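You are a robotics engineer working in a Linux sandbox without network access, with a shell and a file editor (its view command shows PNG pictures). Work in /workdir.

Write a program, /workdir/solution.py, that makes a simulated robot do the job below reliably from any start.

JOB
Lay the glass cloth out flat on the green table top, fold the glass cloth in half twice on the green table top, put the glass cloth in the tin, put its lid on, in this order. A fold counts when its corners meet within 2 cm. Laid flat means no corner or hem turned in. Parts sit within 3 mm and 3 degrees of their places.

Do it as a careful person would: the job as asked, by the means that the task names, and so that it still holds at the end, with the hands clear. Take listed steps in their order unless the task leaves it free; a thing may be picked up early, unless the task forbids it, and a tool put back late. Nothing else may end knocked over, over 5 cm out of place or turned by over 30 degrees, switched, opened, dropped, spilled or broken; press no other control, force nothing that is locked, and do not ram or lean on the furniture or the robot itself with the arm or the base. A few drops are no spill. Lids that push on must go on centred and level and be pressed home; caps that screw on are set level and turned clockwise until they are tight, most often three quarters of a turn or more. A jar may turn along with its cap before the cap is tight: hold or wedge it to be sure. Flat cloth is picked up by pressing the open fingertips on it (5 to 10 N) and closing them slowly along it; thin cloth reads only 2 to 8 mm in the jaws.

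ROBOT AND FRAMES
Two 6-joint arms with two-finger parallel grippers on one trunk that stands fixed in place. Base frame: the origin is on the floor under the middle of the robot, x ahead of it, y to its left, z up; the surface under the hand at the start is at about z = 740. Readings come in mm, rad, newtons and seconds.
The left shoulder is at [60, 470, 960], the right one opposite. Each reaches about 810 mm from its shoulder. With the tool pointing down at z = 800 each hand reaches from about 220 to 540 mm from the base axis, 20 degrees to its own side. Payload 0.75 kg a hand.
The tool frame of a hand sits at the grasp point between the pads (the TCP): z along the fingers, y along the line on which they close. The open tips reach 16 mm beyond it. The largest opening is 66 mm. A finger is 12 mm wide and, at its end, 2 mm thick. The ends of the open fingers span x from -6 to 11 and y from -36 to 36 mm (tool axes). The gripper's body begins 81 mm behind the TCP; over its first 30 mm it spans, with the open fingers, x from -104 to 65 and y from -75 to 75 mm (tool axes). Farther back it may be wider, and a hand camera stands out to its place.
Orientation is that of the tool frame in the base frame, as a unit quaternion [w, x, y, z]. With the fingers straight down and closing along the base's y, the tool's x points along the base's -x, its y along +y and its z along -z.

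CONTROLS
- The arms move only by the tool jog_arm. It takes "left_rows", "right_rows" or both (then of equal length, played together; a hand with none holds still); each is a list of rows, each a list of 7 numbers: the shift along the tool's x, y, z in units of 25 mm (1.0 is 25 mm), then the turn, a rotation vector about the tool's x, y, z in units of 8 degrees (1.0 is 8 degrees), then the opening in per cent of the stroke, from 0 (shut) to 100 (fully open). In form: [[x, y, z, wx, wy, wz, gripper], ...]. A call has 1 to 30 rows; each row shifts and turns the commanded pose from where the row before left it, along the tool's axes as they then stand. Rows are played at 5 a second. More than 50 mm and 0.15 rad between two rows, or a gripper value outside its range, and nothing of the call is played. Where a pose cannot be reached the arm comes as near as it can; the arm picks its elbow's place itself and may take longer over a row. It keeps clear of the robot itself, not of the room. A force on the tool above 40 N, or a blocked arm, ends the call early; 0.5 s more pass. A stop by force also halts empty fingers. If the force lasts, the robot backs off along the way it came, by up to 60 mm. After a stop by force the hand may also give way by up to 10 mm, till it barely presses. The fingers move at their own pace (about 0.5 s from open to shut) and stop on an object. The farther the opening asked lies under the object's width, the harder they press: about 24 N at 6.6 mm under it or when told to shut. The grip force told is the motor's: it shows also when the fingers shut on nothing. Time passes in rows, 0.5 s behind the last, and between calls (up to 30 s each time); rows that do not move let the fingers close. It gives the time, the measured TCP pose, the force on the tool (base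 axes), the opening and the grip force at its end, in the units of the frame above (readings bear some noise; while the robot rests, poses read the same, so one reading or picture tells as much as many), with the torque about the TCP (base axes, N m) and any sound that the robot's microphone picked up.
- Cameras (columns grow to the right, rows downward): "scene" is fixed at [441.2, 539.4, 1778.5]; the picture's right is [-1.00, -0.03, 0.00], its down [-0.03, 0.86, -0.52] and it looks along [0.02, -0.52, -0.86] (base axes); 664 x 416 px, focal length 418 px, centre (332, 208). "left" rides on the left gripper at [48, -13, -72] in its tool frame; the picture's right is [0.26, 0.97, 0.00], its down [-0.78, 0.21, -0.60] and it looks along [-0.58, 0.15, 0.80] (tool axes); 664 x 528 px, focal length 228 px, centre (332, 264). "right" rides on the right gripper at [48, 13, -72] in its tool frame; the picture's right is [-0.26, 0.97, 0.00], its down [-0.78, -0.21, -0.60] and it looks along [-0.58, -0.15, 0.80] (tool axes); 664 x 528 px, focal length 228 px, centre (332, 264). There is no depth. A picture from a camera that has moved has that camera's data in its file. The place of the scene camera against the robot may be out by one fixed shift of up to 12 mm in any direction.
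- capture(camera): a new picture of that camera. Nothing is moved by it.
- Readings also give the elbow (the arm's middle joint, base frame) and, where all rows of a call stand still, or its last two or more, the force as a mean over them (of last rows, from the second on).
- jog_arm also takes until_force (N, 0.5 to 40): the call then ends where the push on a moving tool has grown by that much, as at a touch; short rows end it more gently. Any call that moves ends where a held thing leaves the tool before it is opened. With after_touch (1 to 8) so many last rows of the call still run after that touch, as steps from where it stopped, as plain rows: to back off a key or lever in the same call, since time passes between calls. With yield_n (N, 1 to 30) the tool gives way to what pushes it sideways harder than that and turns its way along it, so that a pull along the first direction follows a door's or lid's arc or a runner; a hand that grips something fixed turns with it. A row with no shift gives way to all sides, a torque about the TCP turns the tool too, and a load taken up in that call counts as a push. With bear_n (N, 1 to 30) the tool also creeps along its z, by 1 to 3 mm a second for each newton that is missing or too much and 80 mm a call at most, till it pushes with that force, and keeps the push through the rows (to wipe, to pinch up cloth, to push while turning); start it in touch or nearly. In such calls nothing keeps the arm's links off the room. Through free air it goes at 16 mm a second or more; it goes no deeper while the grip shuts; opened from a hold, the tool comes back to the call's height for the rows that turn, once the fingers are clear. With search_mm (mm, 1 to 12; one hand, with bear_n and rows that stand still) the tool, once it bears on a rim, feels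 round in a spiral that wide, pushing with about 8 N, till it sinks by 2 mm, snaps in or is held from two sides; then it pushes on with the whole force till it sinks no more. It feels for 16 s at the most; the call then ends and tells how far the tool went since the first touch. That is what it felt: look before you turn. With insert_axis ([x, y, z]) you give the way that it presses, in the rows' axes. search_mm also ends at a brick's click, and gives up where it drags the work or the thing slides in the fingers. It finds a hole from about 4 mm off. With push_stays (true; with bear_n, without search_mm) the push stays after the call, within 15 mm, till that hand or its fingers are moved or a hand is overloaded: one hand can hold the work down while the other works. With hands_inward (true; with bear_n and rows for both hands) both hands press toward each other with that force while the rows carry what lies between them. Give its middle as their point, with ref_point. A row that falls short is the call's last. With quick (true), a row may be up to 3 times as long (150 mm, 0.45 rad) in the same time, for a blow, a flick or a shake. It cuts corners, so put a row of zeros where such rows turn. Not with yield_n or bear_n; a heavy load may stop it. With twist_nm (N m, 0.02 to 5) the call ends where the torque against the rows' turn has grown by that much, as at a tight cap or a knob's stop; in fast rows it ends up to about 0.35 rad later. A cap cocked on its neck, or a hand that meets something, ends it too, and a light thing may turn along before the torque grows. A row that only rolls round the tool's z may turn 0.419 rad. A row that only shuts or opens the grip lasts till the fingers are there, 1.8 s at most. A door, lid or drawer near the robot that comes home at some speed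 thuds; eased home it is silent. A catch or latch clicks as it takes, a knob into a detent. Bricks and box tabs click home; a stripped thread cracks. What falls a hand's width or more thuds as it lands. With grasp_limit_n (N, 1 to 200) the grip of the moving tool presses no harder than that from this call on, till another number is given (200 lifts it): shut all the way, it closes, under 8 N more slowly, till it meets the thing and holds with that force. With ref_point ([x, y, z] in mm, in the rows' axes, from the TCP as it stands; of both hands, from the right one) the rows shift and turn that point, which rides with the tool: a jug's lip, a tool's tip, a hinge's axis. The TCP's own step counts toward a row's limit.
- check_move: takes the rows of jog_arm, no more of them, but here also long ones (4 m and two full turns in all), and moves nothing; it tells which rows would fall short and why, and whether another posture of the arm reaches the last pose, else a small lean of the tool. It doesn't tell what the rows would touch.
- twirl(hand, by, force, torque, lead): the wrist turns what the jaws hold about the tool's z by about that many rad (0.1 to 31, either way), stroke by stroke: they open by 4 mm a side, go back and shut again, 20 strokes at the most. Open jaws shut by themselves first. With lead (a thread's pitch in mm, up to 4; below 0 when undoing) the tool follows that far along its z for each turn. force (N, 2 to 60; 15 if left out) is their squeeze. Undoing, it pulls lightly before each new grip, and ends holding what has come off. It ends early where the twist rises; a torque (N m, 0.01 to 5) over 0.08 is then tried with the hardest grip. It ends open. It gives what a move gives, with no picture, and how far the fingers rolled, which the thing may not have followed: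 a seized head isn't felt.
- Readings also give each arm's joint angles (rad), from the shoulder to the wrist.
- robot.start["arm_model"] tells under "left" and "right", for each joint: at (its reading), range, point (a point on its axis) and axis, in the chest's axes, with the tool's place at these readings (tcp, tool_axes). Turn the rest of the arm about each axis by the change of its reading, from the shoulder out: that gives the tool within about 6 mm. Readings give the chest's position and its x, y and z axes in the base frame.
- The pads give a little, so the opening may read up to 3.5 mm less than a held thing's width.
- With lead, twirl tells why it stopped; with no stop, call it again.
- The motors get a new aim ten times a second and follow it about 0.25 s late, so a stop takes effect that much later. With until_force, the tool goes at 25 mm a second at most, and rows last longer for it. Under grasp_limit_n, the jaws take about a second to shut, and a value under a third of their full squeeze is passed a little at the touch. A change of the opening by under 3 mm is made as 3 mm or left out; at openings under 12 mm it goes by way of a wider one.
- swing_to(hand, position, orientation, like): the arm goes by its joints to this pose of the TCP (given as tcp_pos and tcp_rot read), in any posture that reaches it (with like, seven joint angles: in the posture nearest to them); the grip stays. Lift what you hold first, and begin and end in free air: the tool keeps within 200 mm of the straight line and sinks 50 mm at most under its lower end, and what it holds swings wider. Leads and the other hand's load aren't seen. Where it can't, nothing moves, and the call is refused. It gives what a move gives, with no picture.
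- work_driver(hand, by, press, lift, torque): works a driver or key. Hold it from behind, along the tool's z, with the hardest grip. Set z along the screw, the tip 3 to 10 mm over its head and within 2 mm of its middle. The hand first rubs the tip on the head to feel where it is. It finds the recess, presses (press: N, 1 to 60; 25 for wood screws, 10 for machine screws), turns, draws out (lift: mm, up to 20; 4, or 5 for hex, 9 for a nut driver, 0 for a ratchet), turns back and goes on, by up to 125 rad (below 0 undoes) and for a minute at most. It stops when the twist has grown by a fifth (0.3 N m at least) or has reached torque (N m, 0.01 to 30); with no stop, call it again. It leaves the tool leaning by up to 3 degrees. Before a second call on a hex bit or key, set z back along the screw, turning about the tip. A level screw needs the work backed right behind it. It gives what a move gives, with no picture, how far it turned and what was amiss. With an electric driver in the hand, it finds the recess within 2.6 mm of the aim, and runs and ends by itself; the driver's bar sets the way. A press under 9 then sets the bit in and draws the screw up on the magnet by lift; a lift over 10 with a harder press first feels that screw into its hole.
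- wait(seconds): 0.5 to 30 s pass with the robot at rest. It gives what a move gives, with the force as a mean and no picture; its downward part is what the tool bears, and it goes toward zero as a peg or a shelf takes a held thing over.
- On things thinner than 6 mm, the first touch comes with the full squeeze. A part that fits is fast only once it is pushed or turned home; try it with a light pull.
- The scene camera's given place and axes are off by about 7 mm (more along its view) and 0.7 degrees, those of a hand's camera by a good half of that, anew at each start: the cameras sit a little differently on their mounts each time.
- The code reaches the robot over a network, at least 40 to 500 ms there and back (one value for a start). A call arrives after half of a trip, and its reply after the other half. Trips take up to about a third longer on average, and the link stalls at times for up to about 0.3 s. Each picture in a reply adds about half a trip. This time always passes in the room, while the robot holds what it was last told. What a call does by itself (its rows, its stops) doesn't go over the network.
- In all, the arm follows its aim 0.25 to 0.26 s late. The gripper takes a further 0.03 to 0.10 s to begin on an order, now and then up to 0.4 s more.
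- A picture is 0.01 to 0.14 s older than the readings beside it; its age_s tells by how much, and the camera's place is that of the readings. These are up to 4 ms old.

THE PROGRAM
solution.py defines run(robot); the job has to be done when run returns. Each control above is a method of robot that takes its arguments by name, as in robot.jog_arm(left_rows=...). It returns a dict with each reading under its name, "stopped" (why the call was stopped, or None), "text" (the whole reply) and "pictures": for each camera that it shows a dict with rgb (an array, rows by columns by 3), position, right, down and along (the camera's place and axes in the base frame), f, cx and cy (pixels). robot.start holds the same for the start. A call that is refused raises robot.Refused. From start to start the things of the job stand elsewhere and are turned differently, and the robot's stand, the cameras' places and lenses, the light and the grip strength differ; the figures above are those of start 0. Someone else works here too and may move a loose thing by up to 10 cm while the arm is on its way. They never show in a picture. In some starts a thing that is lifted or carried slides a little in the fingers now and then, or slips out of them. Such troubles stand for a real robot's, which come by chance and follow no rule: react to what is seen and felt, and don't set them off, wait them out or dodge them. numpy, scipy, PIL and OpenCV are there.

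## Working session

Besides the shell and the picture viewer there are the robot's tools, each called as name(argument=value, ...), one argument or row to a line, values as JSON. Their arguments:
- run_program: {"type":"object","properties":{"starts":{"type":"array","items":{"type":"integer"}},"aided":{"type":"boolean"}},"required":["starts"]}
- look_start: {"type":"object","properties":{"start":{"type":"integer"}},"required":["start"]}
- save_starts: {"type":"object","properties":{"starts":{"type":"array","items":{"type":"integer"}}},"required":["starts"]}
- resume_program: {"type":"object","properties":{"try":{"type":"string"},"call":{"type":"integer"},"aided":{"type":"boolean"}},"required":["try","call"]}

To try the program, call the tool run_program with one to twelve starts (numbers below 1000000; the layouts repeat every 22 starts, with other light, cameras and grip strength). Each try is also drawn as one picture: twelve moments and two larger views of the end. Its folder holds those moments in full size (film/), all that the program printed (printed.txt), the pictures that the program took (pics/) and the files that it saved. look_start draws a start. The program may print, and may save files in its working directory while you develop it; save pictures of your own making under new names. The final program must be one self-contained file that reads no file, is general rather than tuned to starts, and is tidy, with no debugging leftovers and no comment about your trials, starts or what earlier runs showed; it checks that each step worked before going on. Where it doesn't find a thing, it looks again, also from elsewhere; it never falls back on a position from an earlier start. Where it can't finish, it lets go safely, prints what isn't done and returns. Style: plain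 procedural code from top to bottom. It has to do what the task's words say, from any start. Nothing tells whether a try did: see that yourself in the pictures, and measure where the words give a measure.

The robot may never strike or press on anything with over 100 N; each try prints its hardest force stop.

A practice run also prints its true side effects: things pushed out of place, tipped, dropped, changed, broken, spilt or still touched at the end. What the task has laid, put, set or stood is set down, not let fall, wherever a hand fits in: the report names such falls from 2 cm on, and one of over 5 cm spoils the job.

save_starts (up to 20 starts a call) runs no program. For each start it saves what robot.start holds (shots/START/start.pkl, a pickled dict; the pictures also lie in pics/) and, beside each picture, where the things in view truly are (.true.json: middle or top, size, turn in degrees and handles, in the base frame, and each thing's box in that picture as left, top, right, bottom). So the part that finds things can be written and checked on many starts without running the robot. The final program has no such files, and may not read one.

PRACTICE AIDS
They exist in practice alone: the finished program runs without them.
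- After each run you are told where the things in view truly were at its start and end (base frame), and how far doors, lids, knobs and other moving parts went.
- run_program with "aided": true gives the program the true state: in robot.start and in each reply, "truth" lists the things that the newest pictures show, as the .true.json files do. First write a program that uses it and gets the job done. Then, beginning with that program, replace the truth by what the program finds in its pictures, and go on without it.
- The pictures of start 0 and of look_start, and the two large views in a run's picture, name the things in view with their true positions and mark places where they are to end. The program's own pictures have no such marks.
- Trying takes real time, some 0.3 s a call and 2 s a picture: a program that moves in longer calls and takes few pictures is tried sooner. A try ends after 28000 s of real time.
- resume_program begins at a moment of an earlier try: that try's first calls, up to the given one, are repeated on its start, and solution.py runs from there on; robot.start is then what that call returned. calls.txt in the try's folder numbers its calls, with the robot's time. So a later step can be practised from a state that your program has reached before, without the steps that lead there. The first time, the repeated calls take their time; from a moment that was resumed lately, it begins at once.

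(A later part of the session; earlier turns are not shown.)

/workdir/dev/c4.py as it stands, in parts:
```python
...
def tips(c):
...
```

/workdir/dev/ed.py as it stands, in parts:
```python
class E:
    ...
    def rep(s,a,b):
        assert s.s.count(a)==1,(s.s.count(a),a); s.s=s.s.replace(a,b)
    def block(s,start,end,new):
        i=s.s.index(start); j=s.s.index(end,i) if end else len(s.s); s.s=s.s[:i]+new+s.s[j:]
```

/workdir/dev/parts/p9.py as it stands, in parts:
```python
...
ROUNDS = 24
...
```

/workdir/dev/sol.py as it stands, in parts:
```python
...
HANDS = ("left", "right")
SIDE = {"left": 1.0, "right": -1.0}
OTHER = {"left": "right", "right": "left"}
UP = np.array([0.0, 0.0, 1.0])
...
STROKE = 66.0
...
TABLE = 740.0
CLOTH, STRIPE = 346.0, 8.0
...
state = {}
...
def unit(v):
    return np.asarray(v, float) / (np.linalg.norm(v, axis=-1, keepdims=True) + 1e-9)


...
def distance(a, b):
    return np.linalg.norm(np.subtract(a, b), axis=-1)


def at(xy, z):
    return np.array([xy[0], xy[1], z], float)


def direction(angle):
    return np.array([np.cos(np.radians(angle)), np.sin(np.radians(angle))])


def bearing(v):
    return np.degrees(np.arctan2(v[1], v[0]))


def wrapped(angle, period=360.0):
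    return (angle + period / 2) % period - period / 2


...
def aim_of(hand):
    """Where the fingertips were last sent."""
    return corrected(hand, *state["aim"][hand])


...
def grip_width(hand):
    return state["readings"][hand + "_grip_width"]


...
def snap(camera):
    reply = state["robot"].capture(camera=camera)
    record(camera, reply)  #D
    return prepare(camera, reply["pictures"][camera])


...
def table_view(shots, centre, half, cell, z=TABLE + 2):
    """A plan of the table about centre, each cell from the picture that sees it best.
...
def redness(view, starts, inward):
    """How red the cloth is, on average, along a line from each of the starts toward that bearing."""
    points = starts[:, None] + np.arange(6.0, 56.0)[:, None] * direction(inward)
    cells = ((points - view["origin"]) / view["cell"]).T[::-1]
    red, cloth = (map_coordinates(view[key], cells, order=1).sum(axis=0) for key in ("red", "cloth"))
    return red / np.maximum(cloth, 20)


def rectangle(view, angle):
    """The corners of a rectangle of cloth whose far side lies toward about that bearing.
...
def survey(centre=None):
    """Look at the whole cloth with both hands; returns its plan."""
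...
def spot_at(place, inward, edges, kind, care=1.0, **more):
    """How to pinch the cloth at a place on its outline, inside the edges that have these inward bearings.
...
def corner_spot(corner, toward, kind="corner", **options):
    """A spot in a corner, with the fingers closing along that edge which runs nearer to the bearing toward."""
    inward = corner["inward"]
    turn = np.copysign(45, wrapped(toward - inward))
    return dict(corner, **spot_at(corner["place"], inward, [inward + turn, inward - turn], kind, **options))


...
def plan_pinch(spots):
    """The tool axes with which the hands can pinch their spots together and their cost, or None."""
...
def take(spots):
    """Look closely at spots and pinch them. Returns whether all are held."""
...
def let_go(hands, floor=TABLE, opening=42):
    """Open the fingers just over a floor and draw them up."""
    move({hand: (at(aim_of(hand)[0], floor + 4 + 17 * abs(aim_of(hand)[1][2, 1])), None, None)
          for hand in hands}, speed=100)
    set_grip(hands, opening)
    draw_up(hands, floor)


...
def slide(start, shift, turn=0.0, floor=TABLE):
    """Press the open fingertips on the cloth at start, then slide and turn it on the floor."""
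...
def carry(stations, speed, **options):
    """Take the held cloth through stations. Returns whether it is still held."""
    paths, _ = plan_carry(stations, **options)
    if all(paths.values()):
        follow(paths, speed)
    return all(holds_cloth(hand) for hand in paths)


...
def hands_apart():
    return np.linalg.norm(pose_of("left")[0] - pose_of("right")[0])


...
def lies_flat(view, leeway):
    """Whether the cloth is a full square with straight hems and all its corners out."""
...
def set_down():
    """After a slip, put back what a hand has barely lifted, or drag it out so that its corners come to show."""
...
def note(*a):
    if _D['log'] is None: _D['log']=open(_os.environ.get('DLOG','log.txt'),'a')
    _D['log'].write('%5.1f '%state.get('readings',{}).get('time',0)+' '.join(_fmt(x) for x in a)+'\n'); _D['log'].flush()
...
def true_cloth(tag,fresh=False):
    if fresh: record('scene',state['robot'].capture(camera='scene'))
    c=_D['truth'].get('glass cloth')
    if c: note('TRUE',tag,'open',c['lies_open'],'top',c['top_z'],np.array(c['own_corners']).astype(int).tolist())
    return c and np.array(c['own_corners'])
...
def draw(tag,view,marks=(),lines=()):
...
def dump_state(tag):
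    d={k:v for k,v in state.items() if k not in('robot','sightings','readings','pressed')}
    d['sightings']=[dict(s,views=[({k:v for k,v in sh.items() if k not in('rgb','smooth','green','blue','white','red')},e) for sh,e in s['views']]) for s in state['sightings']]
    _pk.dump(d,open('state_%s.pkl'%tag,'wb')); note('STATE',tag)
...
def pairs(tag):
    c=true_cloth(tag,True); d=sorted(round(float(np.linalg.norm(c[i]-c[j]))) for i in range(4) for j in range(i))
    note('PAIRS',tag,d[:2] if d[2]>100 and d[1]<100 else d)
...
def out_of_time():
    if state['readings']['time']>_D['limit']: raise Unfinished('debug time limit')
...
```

View /workdir/view/a.png

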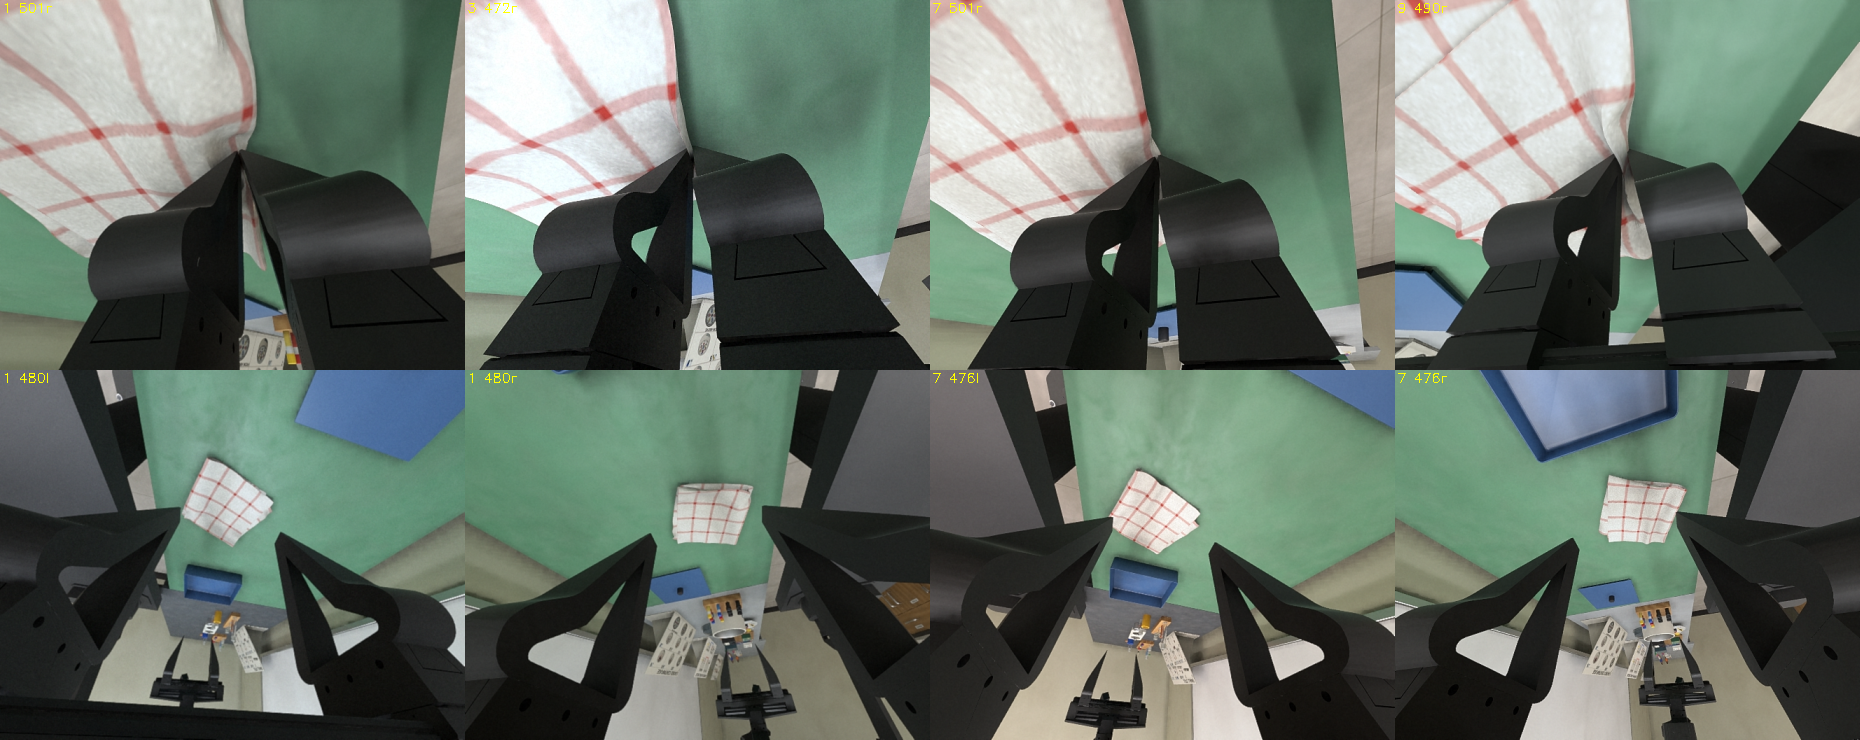

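```bash
cd /workdir; for s in 18 0 13 7; do echo == $s; awk '$1>330' runs/041_start$s/log.txt | grep -E 'ROUND|TRUE NOW|options|closed|lifted|lay |SLIP|folded' | cut -c1-150 | tail -32; done | sed 's/TRUE NOW//' | head -100
```

```text
== 18
381.8 options ((13.4 [254.5 117.1] [254.1 -238.2]) (16.7 [430.9 114.0] [430.0 -238.2]) (28.0 [254.5 117.1] [430.9 114.0]))
401.0 closed left=([3.9 -11.6 3.0] 6.4) right=([2.57 13.7 1.95] 7.5)
402.6 lifted (4.2 2.20)
411.9 lay 700.0 268.0
430.0 ROUND 0 7 area 0.53
430.0  open 0.49 top 762.0 ((393 111 741) (405 -239 759) (418 -243 760) (413 109 741))
430.0 options ((22.1 [251.0 107.6] [248.0 -244.5]) (22.2 [414.6 110.8] [425.3 -239.3]) (35.2 [414.6 110.8] [251.0 107.6]))
445.4 closed left=([3.2 -12.3 3.8] 8.3) right=([2.88 13.8 2.17] 2.20)
446.9 lifted (2.70 2.20)
455.5 lay 700.0 268.0
473.0 ROUND 0 8 area 0.53
473.0  open 0.50 top 762.0 ((400 120 741) (412 -236 744) (418 -227 751) (410 126 741))
473.0 options ((22.1 [250.0 117.7] [243.3 -227.2]) (31.3 [410.8 126.7] [250.0 117.7]) (32.6 [250.0 117.7] [410.8 126.7]))
492.3 closed left=([3.1 -11.2 3.6] 5.1) right=([1.87 12.4 2.25] 7.5)
493.9 lifted (2.60 2.60)
503.1 lay 700.0 268.0
521.0 ROUND 0 9 area 0.53
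521.0  open 0.50 top 771.0 ((397 109 741) (413 -244 749) (421 -224 749) (364 126 742))
521.0 options ((32.1 [234.1 105.0] [244.8 -238.5]) (33.4 [400.0 110.3] [234.1 105.0]) (34.2 [234.1 105.0] [400.0 110.3]))
537.6 closed left=([3.6 -11.1 3.00] 3.4) right=([2.58 12.5 2.38] 2.20)
539.2 lifted (2.40 2.20)
547.5 lay 700.0 268.0
565.0 ROUND 0 10 area 0.53
565.0  open 0.50 top 763.0 ((408 111 741) (413 -242 749) (422 -223 751) (382 127 743))
565.0 options ((23.1 [410.1 112.1] [417.0 -240.6]) (29.6 [410.1 112.1] [427.0 -220.3]) (30.6 [236.3 110.6] [247.5 -236.6]))
584.3 closed left=([0.03 -11.8 4.1] 0.00) right=([1.42 11.1 1.69] 2.60)
585.9 lifted (0.00 1.90)
601.0 closed left=([-1.36 -2.99 3.8] 5.1)
602.6 lifted (4.2)
609.9 lay 700.0 268.0
628.0 ROUND 0 11 area 0.50
628.0  open 0.48 top 776.0 ((274 120 758) (497 -62 752) (246 -189 776) (238 126 754))
== 0
358.1 ROUND 1 5 area 0.53
358.1  open 0.50 top 758.0 ((520 59 744) (388 -271 749) (383 -270 758) (517 49 745))
358.1 folded? ([175.4 366.8 174.0 357.4] [2.35 12.2 0.77 6.7] [3.7 1.90 1.81 2.21])
388.5 closed left=([4.5 -4.3 6.6] 9.5) right=([6.6 1.60 4.6] 6.5)
390.3 lifted (9.1 3.8)
422.1 ROUND 1 5 area 0.52
422.1  open 0.50 top 757.0 ((512 54 743) (373 -274 748) (367 -276 757) (507 34 745))
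422.1 folded? ([173.8 370.6 174.8 354.4] [2.92 14.6 1.64 7.9] [4.4 1.38 1.07 4.0])
422.1 options ((22.1 [359.7 116.4] [221.5 -199.9]) (25.0 [359.7 116.4] [514.7 54.8]) (28.0 [514.7 54.8] [377.7 -273.7]))
442.1 closed left=([-4.4 -14.1 3.4] 1.50) right=([15.5 12.7 3.9] 4.2)
443.9 lifted (1.50 2.30)
452.3 lay 700.0 268.0
475.0 ROUND 0 6 area 0.54
475.0  open 0.50 top 760.0 ((389 79 743) (441 -274 743) (417 -286 744) (397 58 744))
475.0 options ((24.6 [237.7 50.7] [270.2 -296.0]) (25.0 [391.4 80.4] [445.9 -274.1]) (29.2 [445.9 -274.1] [270.2 -296.0]))
495.2 closed left=([6.0 -15.8 4.5] 2.70) right=([7.8 13.1 2.27] 4.2)
496.9 lifted (2.30 3.0)
504.9 lay 700.0 268.0
522.6 ROUND 0 7 area 0.52
522.6  open 0.49 top 762.0 ((389 92 745) (435 -259 741) (426 -272 746) (385 73 746))
522.6 options ((30.8 [247.3 71.7] [263.8 -280.7]) (34.9 [391.2 94.5] [429.5 -272.0]) (40.4 [391.2 94.5] [247.3 71.7]))
537.7 closed left=([5.0 -14.7 5.0] 6.1) right=([8.0 11.5 2.45] 7.2)
539.4 lifted (2.70 1.90)
547.6 lay 700.0 268.0
565.2 ROUND 0 8 area 0.51
565.2  open 0.48 top 769.0 ((366 96 746) (422 -255 742) (373 -270 741) (376 66 743))
565.2 options ((29.9 [368.4 97.5] [426.6 -254.9]) (48.0 [368.4 97.5] [240.1 72.2]) (51.8 [240.1 72.2] [259.7 -275.2]))
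585.3 closed left=([3.3 -13.4 2.92] 5.3) right=([3.0 8.5 2.98] 1.50)
587.1 lifted (1.90 1.50)
595.4 lay 700.0 268.0
610.8 ROUND 0 9 area 0.97
610.8  open 0.91 top 763.0 ((240 59 763) (276 -284 753) (572 -252 745) (532 97 743))
== 13
335.3 lay 171.5 610.0
351.0 ROUND 0 7 area 1.06
351.0  open 0.99 top 754.0 ((265 145 742) (293 -192 752) (636 -182 752) (608 163 744))
386.6 closed left=([2.15 -3.3 3.2] 4.2) right=([-1.00 1.49 1.56] 2.70)
388.4 lifted (2.40 2.70)
410.6 ROUND 1 7 area 0.54
410.6  open 0.51 top 756.0 ((532 67 741) (397 -242 741) (401 -262 755) (528 62 749))
410.6 folded? ([175.7 365.9 181.5 359.6] [1.69 8.7 9.4 1.31] [1.19 1.56 0.92 0.92])
433.6 closed left=([7.2 -4.4 7.2] 3.8) right=([2.99 1.05 2.84] 4.3)
435.7 lifted (2.20 4.2)
470.6 ROUND 1 7 area 0.54
470.6  open 0.51 top 755.0 ((518 68 741) (396 -248 741) (397 -278 750) (517 49 748))
470.6 folded? ([176.0 380.5 179.1 359.1] [2.21 7.9 13.8 5.4] [1.90 2.26 2.06 1.71])
470.6 options ((23.9 [364.3 116.3] [239.3 -214.4]) (33.2 [239.3 -214.4] [398.8 -280.1]) (36.4 [517.9 69.0] [398.8 -280.1]))
488.4 closed left=([-0.43 -13.5 4.0] 1.80) right=([10.2 10.6 2.84] 2.20)
490.0 lifted (1.80 1.90)
499.5 lay 700.0 268.0
517.8 ROUND 0 8 area 0.54
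517.8  open 0.52 top 760.0 ((423 146 741) (423 -191 741) (404 -221 755) (434 122 749))
517.8 options ((14.5 [263.8 141.3] [261.1 -215.5]) (51.3 [424.2 145.8] [263.8 141.3]) (52.0 [263.8 141.3] [424.2 145.8]))
541.9 closed left=([3.4 -15.4 3.7] 5.1) right=([7.4 14.8 2.31] 4.3)
543.7 lifted (1.80 3.5)
551.9 lay 700.0 268.0
569.5 ROUND 0 9 area 0.53
569.5  open 0.50 top 772.0 ((434 133 741) (424 -204 741) (411 -226 753) (426 120 748))
569.5 options ((19.4 [261.6 129.7] [268.5 -226.1]) (47.7 [435.1 131.6] [261.6 129.7]) (48.0 [261.6 129.7] [435.1 131.6]))
587.2 closed left=([6.6 -18.4 4.0] 2.20) right=([3.9 13.1 2.45] 2.40)
589.0 lifted (2.20 2.10)
598.5 lay 700.0 268.0
615.8 ROUND 0 10 area 0.53
615.8  open 0.50 top 755.0 ((431 163 741) (409 -173 741) (416 -191 754) (430 155 748))
== 7
419.6 ROUND 1 2 area 0.52
```

```bash
cd /workdir; cp -r dev/parts dev/parts_v11; for s in 0 1 3 5 7 9 10; do grep -E 'TRUE put back|PAIRS NOW' runs/041_start$s/log.txt | grep -B1 -A1 'put back' | cut -c1-120 | head -9; done | head -50; grep -n 'call\|157\.' runs/041_start3/calls.txt | head -5; grep -nE ' 15[5-8]\.' runs/041_start3/calls.txt; grep -E 'STATE' runs/041_start3/log.txt | head -5
```

```text
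304.8 PAIRS NOW (7 9)
342.1 TRUE put back open 0.50 top 757.0 ((530 62 742) (389 -261 749) (388 -258 756) (528 49 745))
358.1 PAIRS NOW (10 10)
406.8 TRUE put back open 0.50 top 758.0 ((524 55 743) (377 -263 748) (375 -261 754) (519 30 744))
422.1 PAIRS NOW (11 21)
216.1 PAIRS NOW (10 13)
259.0 TRUE put back open 0.50 top 757.0 ((387 274 741) (523 -46 744) (528 -45 757) (393 266 750))
276.0 PAIRS NOW (10 15)
331.0 TRUE put back open 0.48 top 766.0 ((387 272 741) (514 -46 744) (522 -30 752) (394 264 748))
347.6 PAIRS NOW (10 17)
398.4 TRUE put back open 0.47 top 763.0 ((367 272 741) (512 -36 745) (518 -22 752) (377 267 749))
415.1 PAIRS NOW (10 14)
157.7 PAIRS NOW (6 6)
205.2 TRUE put back open 0.50 top 753.0 ((390 264 751) (537 -50 741) (538 -50 747) (395 263 753))
223.1 PAIRS NOW (5 5)
279.1 TRUE put back open 0.48 top 766.0 ((389 251 750) (537 -33 741) (538 -32 746) (394 248 751))
295.2 PAIRS NOW (4 5)
334.1 TRUE put back open 0.49 top 756.0 ((381 264 750) (541 -32 741) (541 -32 746) (385 262 751))
349.6 PAIRS NOW (5 6)
393.0 TRUE put back open 0.48 top 767.0 ((385 266 752) (540 -23 741) (540 -23 747) (398 251 746))
408.6 PAIRS NOW (6 15)
342.5 PAIRS NOW (7 18)
387.4 TRUE put back open 0.49 top 758.0 ((392 260 743) (525 -64 744) (522 -53 746) (393 242 745))
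403.4 PAIRS NOW (10 15)
450.6 TRUE put back open 0.49 top 759.0 ((396 249 745) (523 -62 744) (521 -49 746) (395 233 746))
466.4 PAIRS NOW (11 14)
525.1 TRUE put back open 0.47 top 763.0 ((406 231 743) (520 -72 744) (518 -59 745) (403 217 745))
540.3 PAIRS NOW (10 11)
173.0 PAIRS NOW (6 7)
250.1 TRUE put back open 0.49 top 758.0 ((394 252 741) (517 -70 741) (518 -68 748) (398 249 747))
270.9 PAIRS NOW (6 7)
324.1 TRUE put back open 0.48 top 761.0 ((398 240 741) (510 -81 741) (510 -78 749) (399 239 747))
344.2 PAIRS NOW (6 8)
400.3 TRUE put back open 0.49 top 756.0 ((408 243 741) (507 -80 741) (508 -76 748) (407 242 747))
419.6 PAIRS NOW (5 8)
258.8 PAIRS NOW (10 11)
314.0 TRUE put back open 0.50 top 761.0 ((540 59 748) (383 -257 741) (382 -258 750) (538 43 748))
332.4 PAIRS NOW (9 9)
378.6 TRUE put back open 0.50 top 756.0 ((525 53 748) (383 -264 741) (383 -265 750) (522 40 748))
398.4 PAIRS NOW (9 12)
450.5 PAIRS NOW (2 17)
504.0 TRUE put back open 0.50 top 756.0 ((405 271 741) (519 -54 749) (533 -45 744) (406 273 742))
522.1 PAIRS NOW (3 15)
572.7 TRUE put back open 0.50 top 756.0 ((401 272 741) (500 -57 749) (515 -50 745) (401 274 742))
591.0 PAIRS NOW (3 14)
641.8 TRUE put back open 0.49 top 756.0 ((396 279 741) (487 -54 747) (500 -41 743) (393 280 742))
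659.8 PAIRS NOW (7 11)
116:116 157.7 s jog_arm
117:117 157.8 s capture
118:118 157.9 s capture
116:116 157.7 s jog_arm
117:117 157.8 s capture
118:118 157.9 s capture
119:119 158.1 s capture
120:120 158.3 s capture
 27.4 STATE r0
 62.0 STATE r1
108.8 STATE r2
157.7 STATE r3
223.1 STATE r4
```

```bash
cd /workdir; cat > dev/parts/p6.py <<'E'


# ---------------------------------------------------------------- folding

FOLD_END = 320.0
LEAN = 35.0
BEYOND = 12.0


def middle_spots(view, corners):
    """The spots at which the hands take the cloth on the line that halves it.

    That line runs beside a stripe, on the side toward the end whose hem is red.
    """
    near_left, near_right, far_right, far_left = (corner["place"] for corner in corners)
    left, right = (near_left + far_left) / 2, (near_right + far_right) / 2
    along = unit(far_left + far_right - near_left - near_right)
    across = bearing(along) + 90
    ends = [(near_right + 0.25 * (near_left - near_right), 1), (far_right + 0.25 * (far_left - far_right), -1)]
    near, far = (redness(view, end + way * np.arange(-2.0, 16.0)[:, None] * along, across).sum() for end, way in ends)
    note("ends", near, far)  #D
    stripe = along if near > far else -along
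    return {"left": spot_at(left, across + 180, [across + 180], "sheet", care=5.0, stripe=stripe),
            "right": spot_at(right, across, [across], "sheet", care=5.0, stripe=stripe)}


def holding(centre, turn, span, z):
    """Tips for both hands holding a line of cloth, turned from crosswise by turn, z over the table."""
    return {hand: at(np.add(centre, SIDE[hand] * span / 2 * direction(turn + 90)), TABLE + z) for hand in HANDS}


def held_line():
    """The middle between the hands, how far their line is turned from crosswise, and its length."""
    left, right = (aim_of(hand)[0][:2] for hand in HANDS)
    return (left + right) / 2, bearing(left - right) - 90, hands_apart()


def fold_in_half(spots):
    """Lift the cloth by its middle line until its halves hang together, and drag it out toward the robot.

    The hems come down at a shallow angle, so that they trail. Returns whether the cloth was pinched.
    """
    if not take(spots):
        return False
    middle, lie, span = held_line()
    true_cloth("taken", True); note("grips", [grip_width(hand) for hand in HANDS], span)  #D
    drop, end = CLOTH / 2 - 8, np.array([FOLD_END, state["middle"]])
    start = end + [300, 0]
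    held = carry([holding(middle, lie, span, z) for z in (40, 120, drop + 42)], 120, upright=False)
    stations = [holding(middle + share * (start - middle), (1 - share) * lie, span, drop + 42) for share in (0.5, 1)]
    stations += [holding(end + share * (start - end), 0, span, z) for share, z in (
        (0.98, drop + 12), (0.7, drop - 9), (0.42, drop - 32), (0.18, 50), (0.07, 20), (0.02, 12), (0, 11))]
    if held and carry(stations, 140, upright=False, lean=LEAN):
        let_go(HANDS, opening=STROKE)
    else:
        set_down()
    return True


def end_spots(corners):
    """The spots at which the hands take the strip's near end; the fingers close along the strip."""
    along = bearing(corners[3]["place"] - corners[0]["place"])
    return {hand: corner_spot(corner, along, "strip", care=5.0) for hand, corner in zip(HANDS, corners)}


def lower_end(near):
    """The middle of the strip's end that lies on the table about there and how that is turned, or None."""
    view = table_view([snap(camera) for camera in HANDS + ("scene",)], near, 170, 1.0, TABLE + 3)
    draw("lower", view)  #D
    if view["outline"] is None:
        return None
    ahead, aside = (view["outline"][view["seen"]] - near).T
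    between = np.abs(aside) < 62
    between &= ahead < ahead[between].min(initial=np.inf) + 25
    if between.sum() < 60:
        return None
    slope, end = np.polyfit(aside[between], ahead[between], 1)
    ahead, aside = ahead - end - slope * aside, aside + slope * (ahead - end)
    sides = [aside[(ahead > 15) & (ahead < 60) & (np.abs(aside - way * CLOTH / 4) < 40)] for way in (1, -1)]
    middles = [np.median(side) - way * (CLOTH / 4 + 2) for side, way in zip(sides, (1, -1)) if len(side) > 10]
    note("lower", near + [end, 0], -np.degrees(slope), middles)  #D
    return (near + [end, np.mean(middles)], -np.degrees(np.arctan(slope))) if middles else None


def let_go_of_end():
    let_go(HANDS, TABLE + 3, 30)


def fold_again(spots):
    """Hang the strip by one end, drag half of it onto the table and lay the held end on the other one.

    The table's edge wipes open what is turned under. Returns whether the strip was pinched.
    """
    if not take(spots):
        return False
    middle, lie, span = held_line()
    true_cloth("taken", True); note("grips", [grip_width(hand) for hand in HANDS], span); [snap(hand) for hand in HANDS]  #D
    held = carry([holding(middle + 15 * direction(lie), lie, span, 60)], 80, upright=False)
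    true_cloth("lifted", True); note("grips", [grip_width(hand) for hand in HANDS]); [snap(hand) for hand in HANDS]  #D
    edge, y = state["top"][0, 0], middle[1]
    way = [(middle[0] + 100, 210), (middle[0] + 130, 365), (edge - 36, 365), (edge - 36, 250), (edge + 110, 205), (470, 160)]
    held = held and carry([holding([x, y], 0, span, z) for x, z in way], 170, upright=False)
    true_cloth("out", True); note("grips", [grip_width(hand) for hand in HANDS])  #D
    seen = held and lower_end(np.array([320.0, y]))
    if not seen:
        set_down()
        return True
    end, lie = seen
    end = end + BEYOND * direction(lie)
    stations = [holding(end + share * (np.array([470.0, y]) - end), (1 - share) * lie, span, z)
                for share, z in ((0.75, 135), (0.45, 95), (0.2, 55), (0.05, 30), (0, 18))]
    carry(stations, 100, upright=False)
    pairs("LAID"); note("grips", [grip_width(hand) for hand in HANDS], stations[-1]); [snap(hand) for hand in HANDS]  #D
    let_go_of_end()
    return True


def folded_corners(view, angle, length):
    """The corners of the cloth if it is half as wide as when flat and that long, else None.

    It is such a rectangle only if its layers lie on each other.
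    """
    corners = rectangle(view, angle)
    note("folded?", corners and [np.array([c[k] for c in corners]) for k in ("side", "missing", "bend")])  #D
    if corners and all(-32 < corner["side"] - side < 22 and corner["missing"] < 24
                       for corner, side in zip(corners, (CLOTH / 2, length) * 2)):
        return corners
    return None
E
PYTHONPATH=dev python3 - <<'E'
from ed import E
with E('p5') as e:
    e.rep('''"strip": (2, STROKE, 0.0, 17.0), "end": (2, STROKE, 0.0, 55.0), "pad": (4, 28.0, -10.0, 0.0)}
TRIAL = {"force": 5, "rows": 5, "limit": {}}''','''"strip": (2, 36.0, -5.0, 13.0), "pad": (4, 42.0, -10.0, 0.0)}''')
    e.rep('TRIAL["force"] * spring','5 * spring'); e.rep('< TRIAL["force"]]','< 5]')
    e.rep('np.linspace(0, 1, TRIAL["rows"] + 1)[1:]','(0.2, 0.4, 0.6, 0.8, 1.0)'); e.rep(', **TRIAL["limit"])',')')
    e.rep('''        toward = unit(tips.get(OTHER[hand], tips[hand]) - tips[hand])
        drift[hand] = (spot["opening"] / 2 - 2) * (closing @ toward) * closing - UP''','''        drift[hand] = (spot["opening"] / 2 - 2) * (closing[:2] @ spot["edges"][0]) * closing - UP''')
    e.rep('''    Two hands draw together meanwhile, lest their inner fingers tug at the cloth between them.
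    Returns by how much.''','''    A hand moves meanwhile so that its inner finger stays put and the outer one pushes the edge.
    Returns by how much.''')
    e.rep("at(start + share * shift, floor), heading","at(start + share ** 2 * shift, floor), heading")
    e.rep("aim_of(hand)[0] + at(share * shift, 0)","aim_of(hand)[0] + at(share ** 2 * shift, 0)")
with E('p9') as e:
    e.block('    centre, folds, spreads, lie','        if pad:','''    centre, folds, spreads, lie = None, 0, 0, 0.0
    for _ in range(ROUNDS):
        view = survey(centre)
        note("ROUND", folds, spreads, "area", view["area"] / CLOTH ** 2); draw("round", view); pairs("NOW"); dump_state("r%d" % _); out_of_time()  #D
        pad = folds == 2 and folded_corners(view, lie, CLOTH / 2)
        strip = folds > 0 and (folded_corners(view, 0, CLOTH) or folded_corners(view, -90, CLOTH))
        flat = lies_flat(view, max(spreads - 4, 0)) and middle_spots(view, rectangle(view, 0))
        centre = None
''')
    e.block('        elif spots and plan_pinch(spots):','        else:\n            centre = spread','''        elif strip:
            centre, turn = np.array([450.0, 0.6 * state["middle"]]), bearing(strip[0]["place"] - strip[3]["place"])
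            turn = wrapped(180 - turn) if turn > 0 else -180 - turn
            if distance(view["centre"], centre) > 35 or abs(turn) > 15:
                note("SLIDE", view["centre"], turn)  #D
                slide(view["centre"], centre - view["centre"], turn)
            elif fold_again(end_spots(strip)):
                centre, folds, lie = centre - [45, 0], 2, 0.0
        elif flat and plan_pinch(flat):
            centre, state["done"] = view["centre"], 1
            if fold_in_half(flat):
                centre, folds, state["hung"] = np.array([FOLD_END + CLOTH / 4, state["middle"]]), 1, 1
''')
    e.rep(' "put back": 0,','')
E
sed -n 20,62p dev/parts/p9.py; cat dev/ed.py
```

```text
    for hand in HANDS:
        prepare(hand, start["pictures"][hand])


def lay_fold_and_stow():
    """Look at the cloth and do what comes next for it, until it lies folded in the tin."""
    generator = np.random.default_rng(0)
    centre, folds, spreads, lie = None, 0, 0, 0.0
    for _ in range(ROUNDS):
        view = survey(centre)
        note("ROUND", folds, spreads, "area", view["area"] / CLOTH ** 2); draw("round", view); pairs("NOW"); dump_state("r%d" % _); out_of_time()  #D
        pad = folds == 2 and folded_corners(view, lie, CLOTH / 2)
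        strip = folds > 0 and (folded_corners(view, 0, CLOTH) or folded_corners(view, -90, CLOTH))
        flat = lies_flat(view, max(spreads - 4, 0)) and middle_spots(view, rectangle(view, 0))
        centre = None
        if pad:
            state["done"], spine = 2, spine_spot(pad)
            measure_tin(state["tin"])
            lie, centre = runway()
            turn = wrapped(lie - spine["inward"])
            if distance(view["centre"], centre) > 30 or abs(turn) > 12:
                slide(view["centre"], centre - view["centre"], turn)
            elif draw_into_tin(spine) and lies_in_tin():
                return
        elif strip:
            centre, turn = np.array([450.0, 0.6 * state["middle"]]), bearing(strip[0]["place"] - strip[3]["place"])
            turn = wrapped(180 - turn) if turn > 0 else -180 - turn
            if distance(view["centre"], centre) > 35 or abs(turn) > 15:
                note("SLIDE", view["centre"], turn)  #D
                slide(view["centre"], centre - view["centre"], turn)
            elif fold_again(end_spots(strip)):
                centre, folds, lie = centre - [45, 0], 2, 0.0
        elif flat and plan_pinch(flat):
            centre, state["done"] = view["centre"], 1
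            if fold_in_half(flat):
                centre, folds, state["hung"] = np.array([FOLD_END + CLOTH / 4, state["middle"]]), 1, 1
        else:
            centre = spread(view, lambda: generator.normal(0, 0.7 * spreads))
            folds, spreads, state["done"] = 0, spreads + 1, 0
    raise Unfinished("the cloth does not come to lie as it should")


def let_go_safely():
class E:
    def __init__(s,name): s.p='/workdir/dev/'+(name if '/' in name or '.' in name else 'parts/%s.py'%name); s.s=open(s.p).read()
    def __enter__(s): return s
    def __exit__(s,t,*a):
        if t is None: open(s.p,'w').write(s.s)
    def rep(s,a,b):
        assert s.s.count(a)==1,(s.s.count(a),a); s.s=s.s.replace(a,b)
    def block(s,start,end,new):
        i=s.s.index(start); j=s.s.index(end,i) if end else len(s.s); s.s=s.s[:i]+new+s.s[j:]
```

```bash
cd /workdir; ls dev dev/parts; wc -l dev/parts/*; cat dev/build.sh
```

```text
dev:
build.sh
c1.py
c2.py
c3.py
c4.py
c5.py
c6.py
cp.py
dbg.py
dl.py
e1.py
e2.py
e3.py
e4.py
ears.py
ed.py
f2.py
fake.py
lg.sh
lib0.py
m.py
mv.py
off.py
parts
parts_v1
parts_v10
parts_v11
parts_v2
parts_v3
parts_v4
parts_v5
parts_v6
parts_v7
parts_v8
parts_v9
pin.py
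pp.py
rel.py
rounds.py
sol.py
summ.py
sv.py
t1.py
t10.py
t11.py
t12.py
t2.py
t3.py
t4.py
t9.py
tc.py
v1.py
x1.py
x10.py
x11.py
x12.py
x13.py
x14.py
x15.py
x16.py
x17.py
x18.py
x19.py
x2.py
x20.py
x3.py
x4.py
x5.py
x6.py
x7.py
x8.py
x9.py

dev/parts:
p1.py
p2.py
p3.py
p4.py
p5.py
p6.py
p7.py
p9.py
  406 dev/parts/p1.py
  243 dev/parts/p2.py
  113 dev/parts/p3.py
  168 dev/parts/p4.py
  547 dev/parts/p5.py
  128 dev/parts/p6.py
  184 dev/parts/p7.py
   84 dev/parts/p9.py
 1873 total
#!/bin/bash
# build.sh [final|extra.py]
cd /workdir
if [ "$1" = final ]; then cat dev/parts/p*.py | grep -v '#D$' > solution.py
else cat dev/parts/p*.py dev/dbg.py $1 > solution.py; fi
cp solution.py dev/sol.py; python3 -c "import ast;ast.parse(open('solution.py').read())"
```

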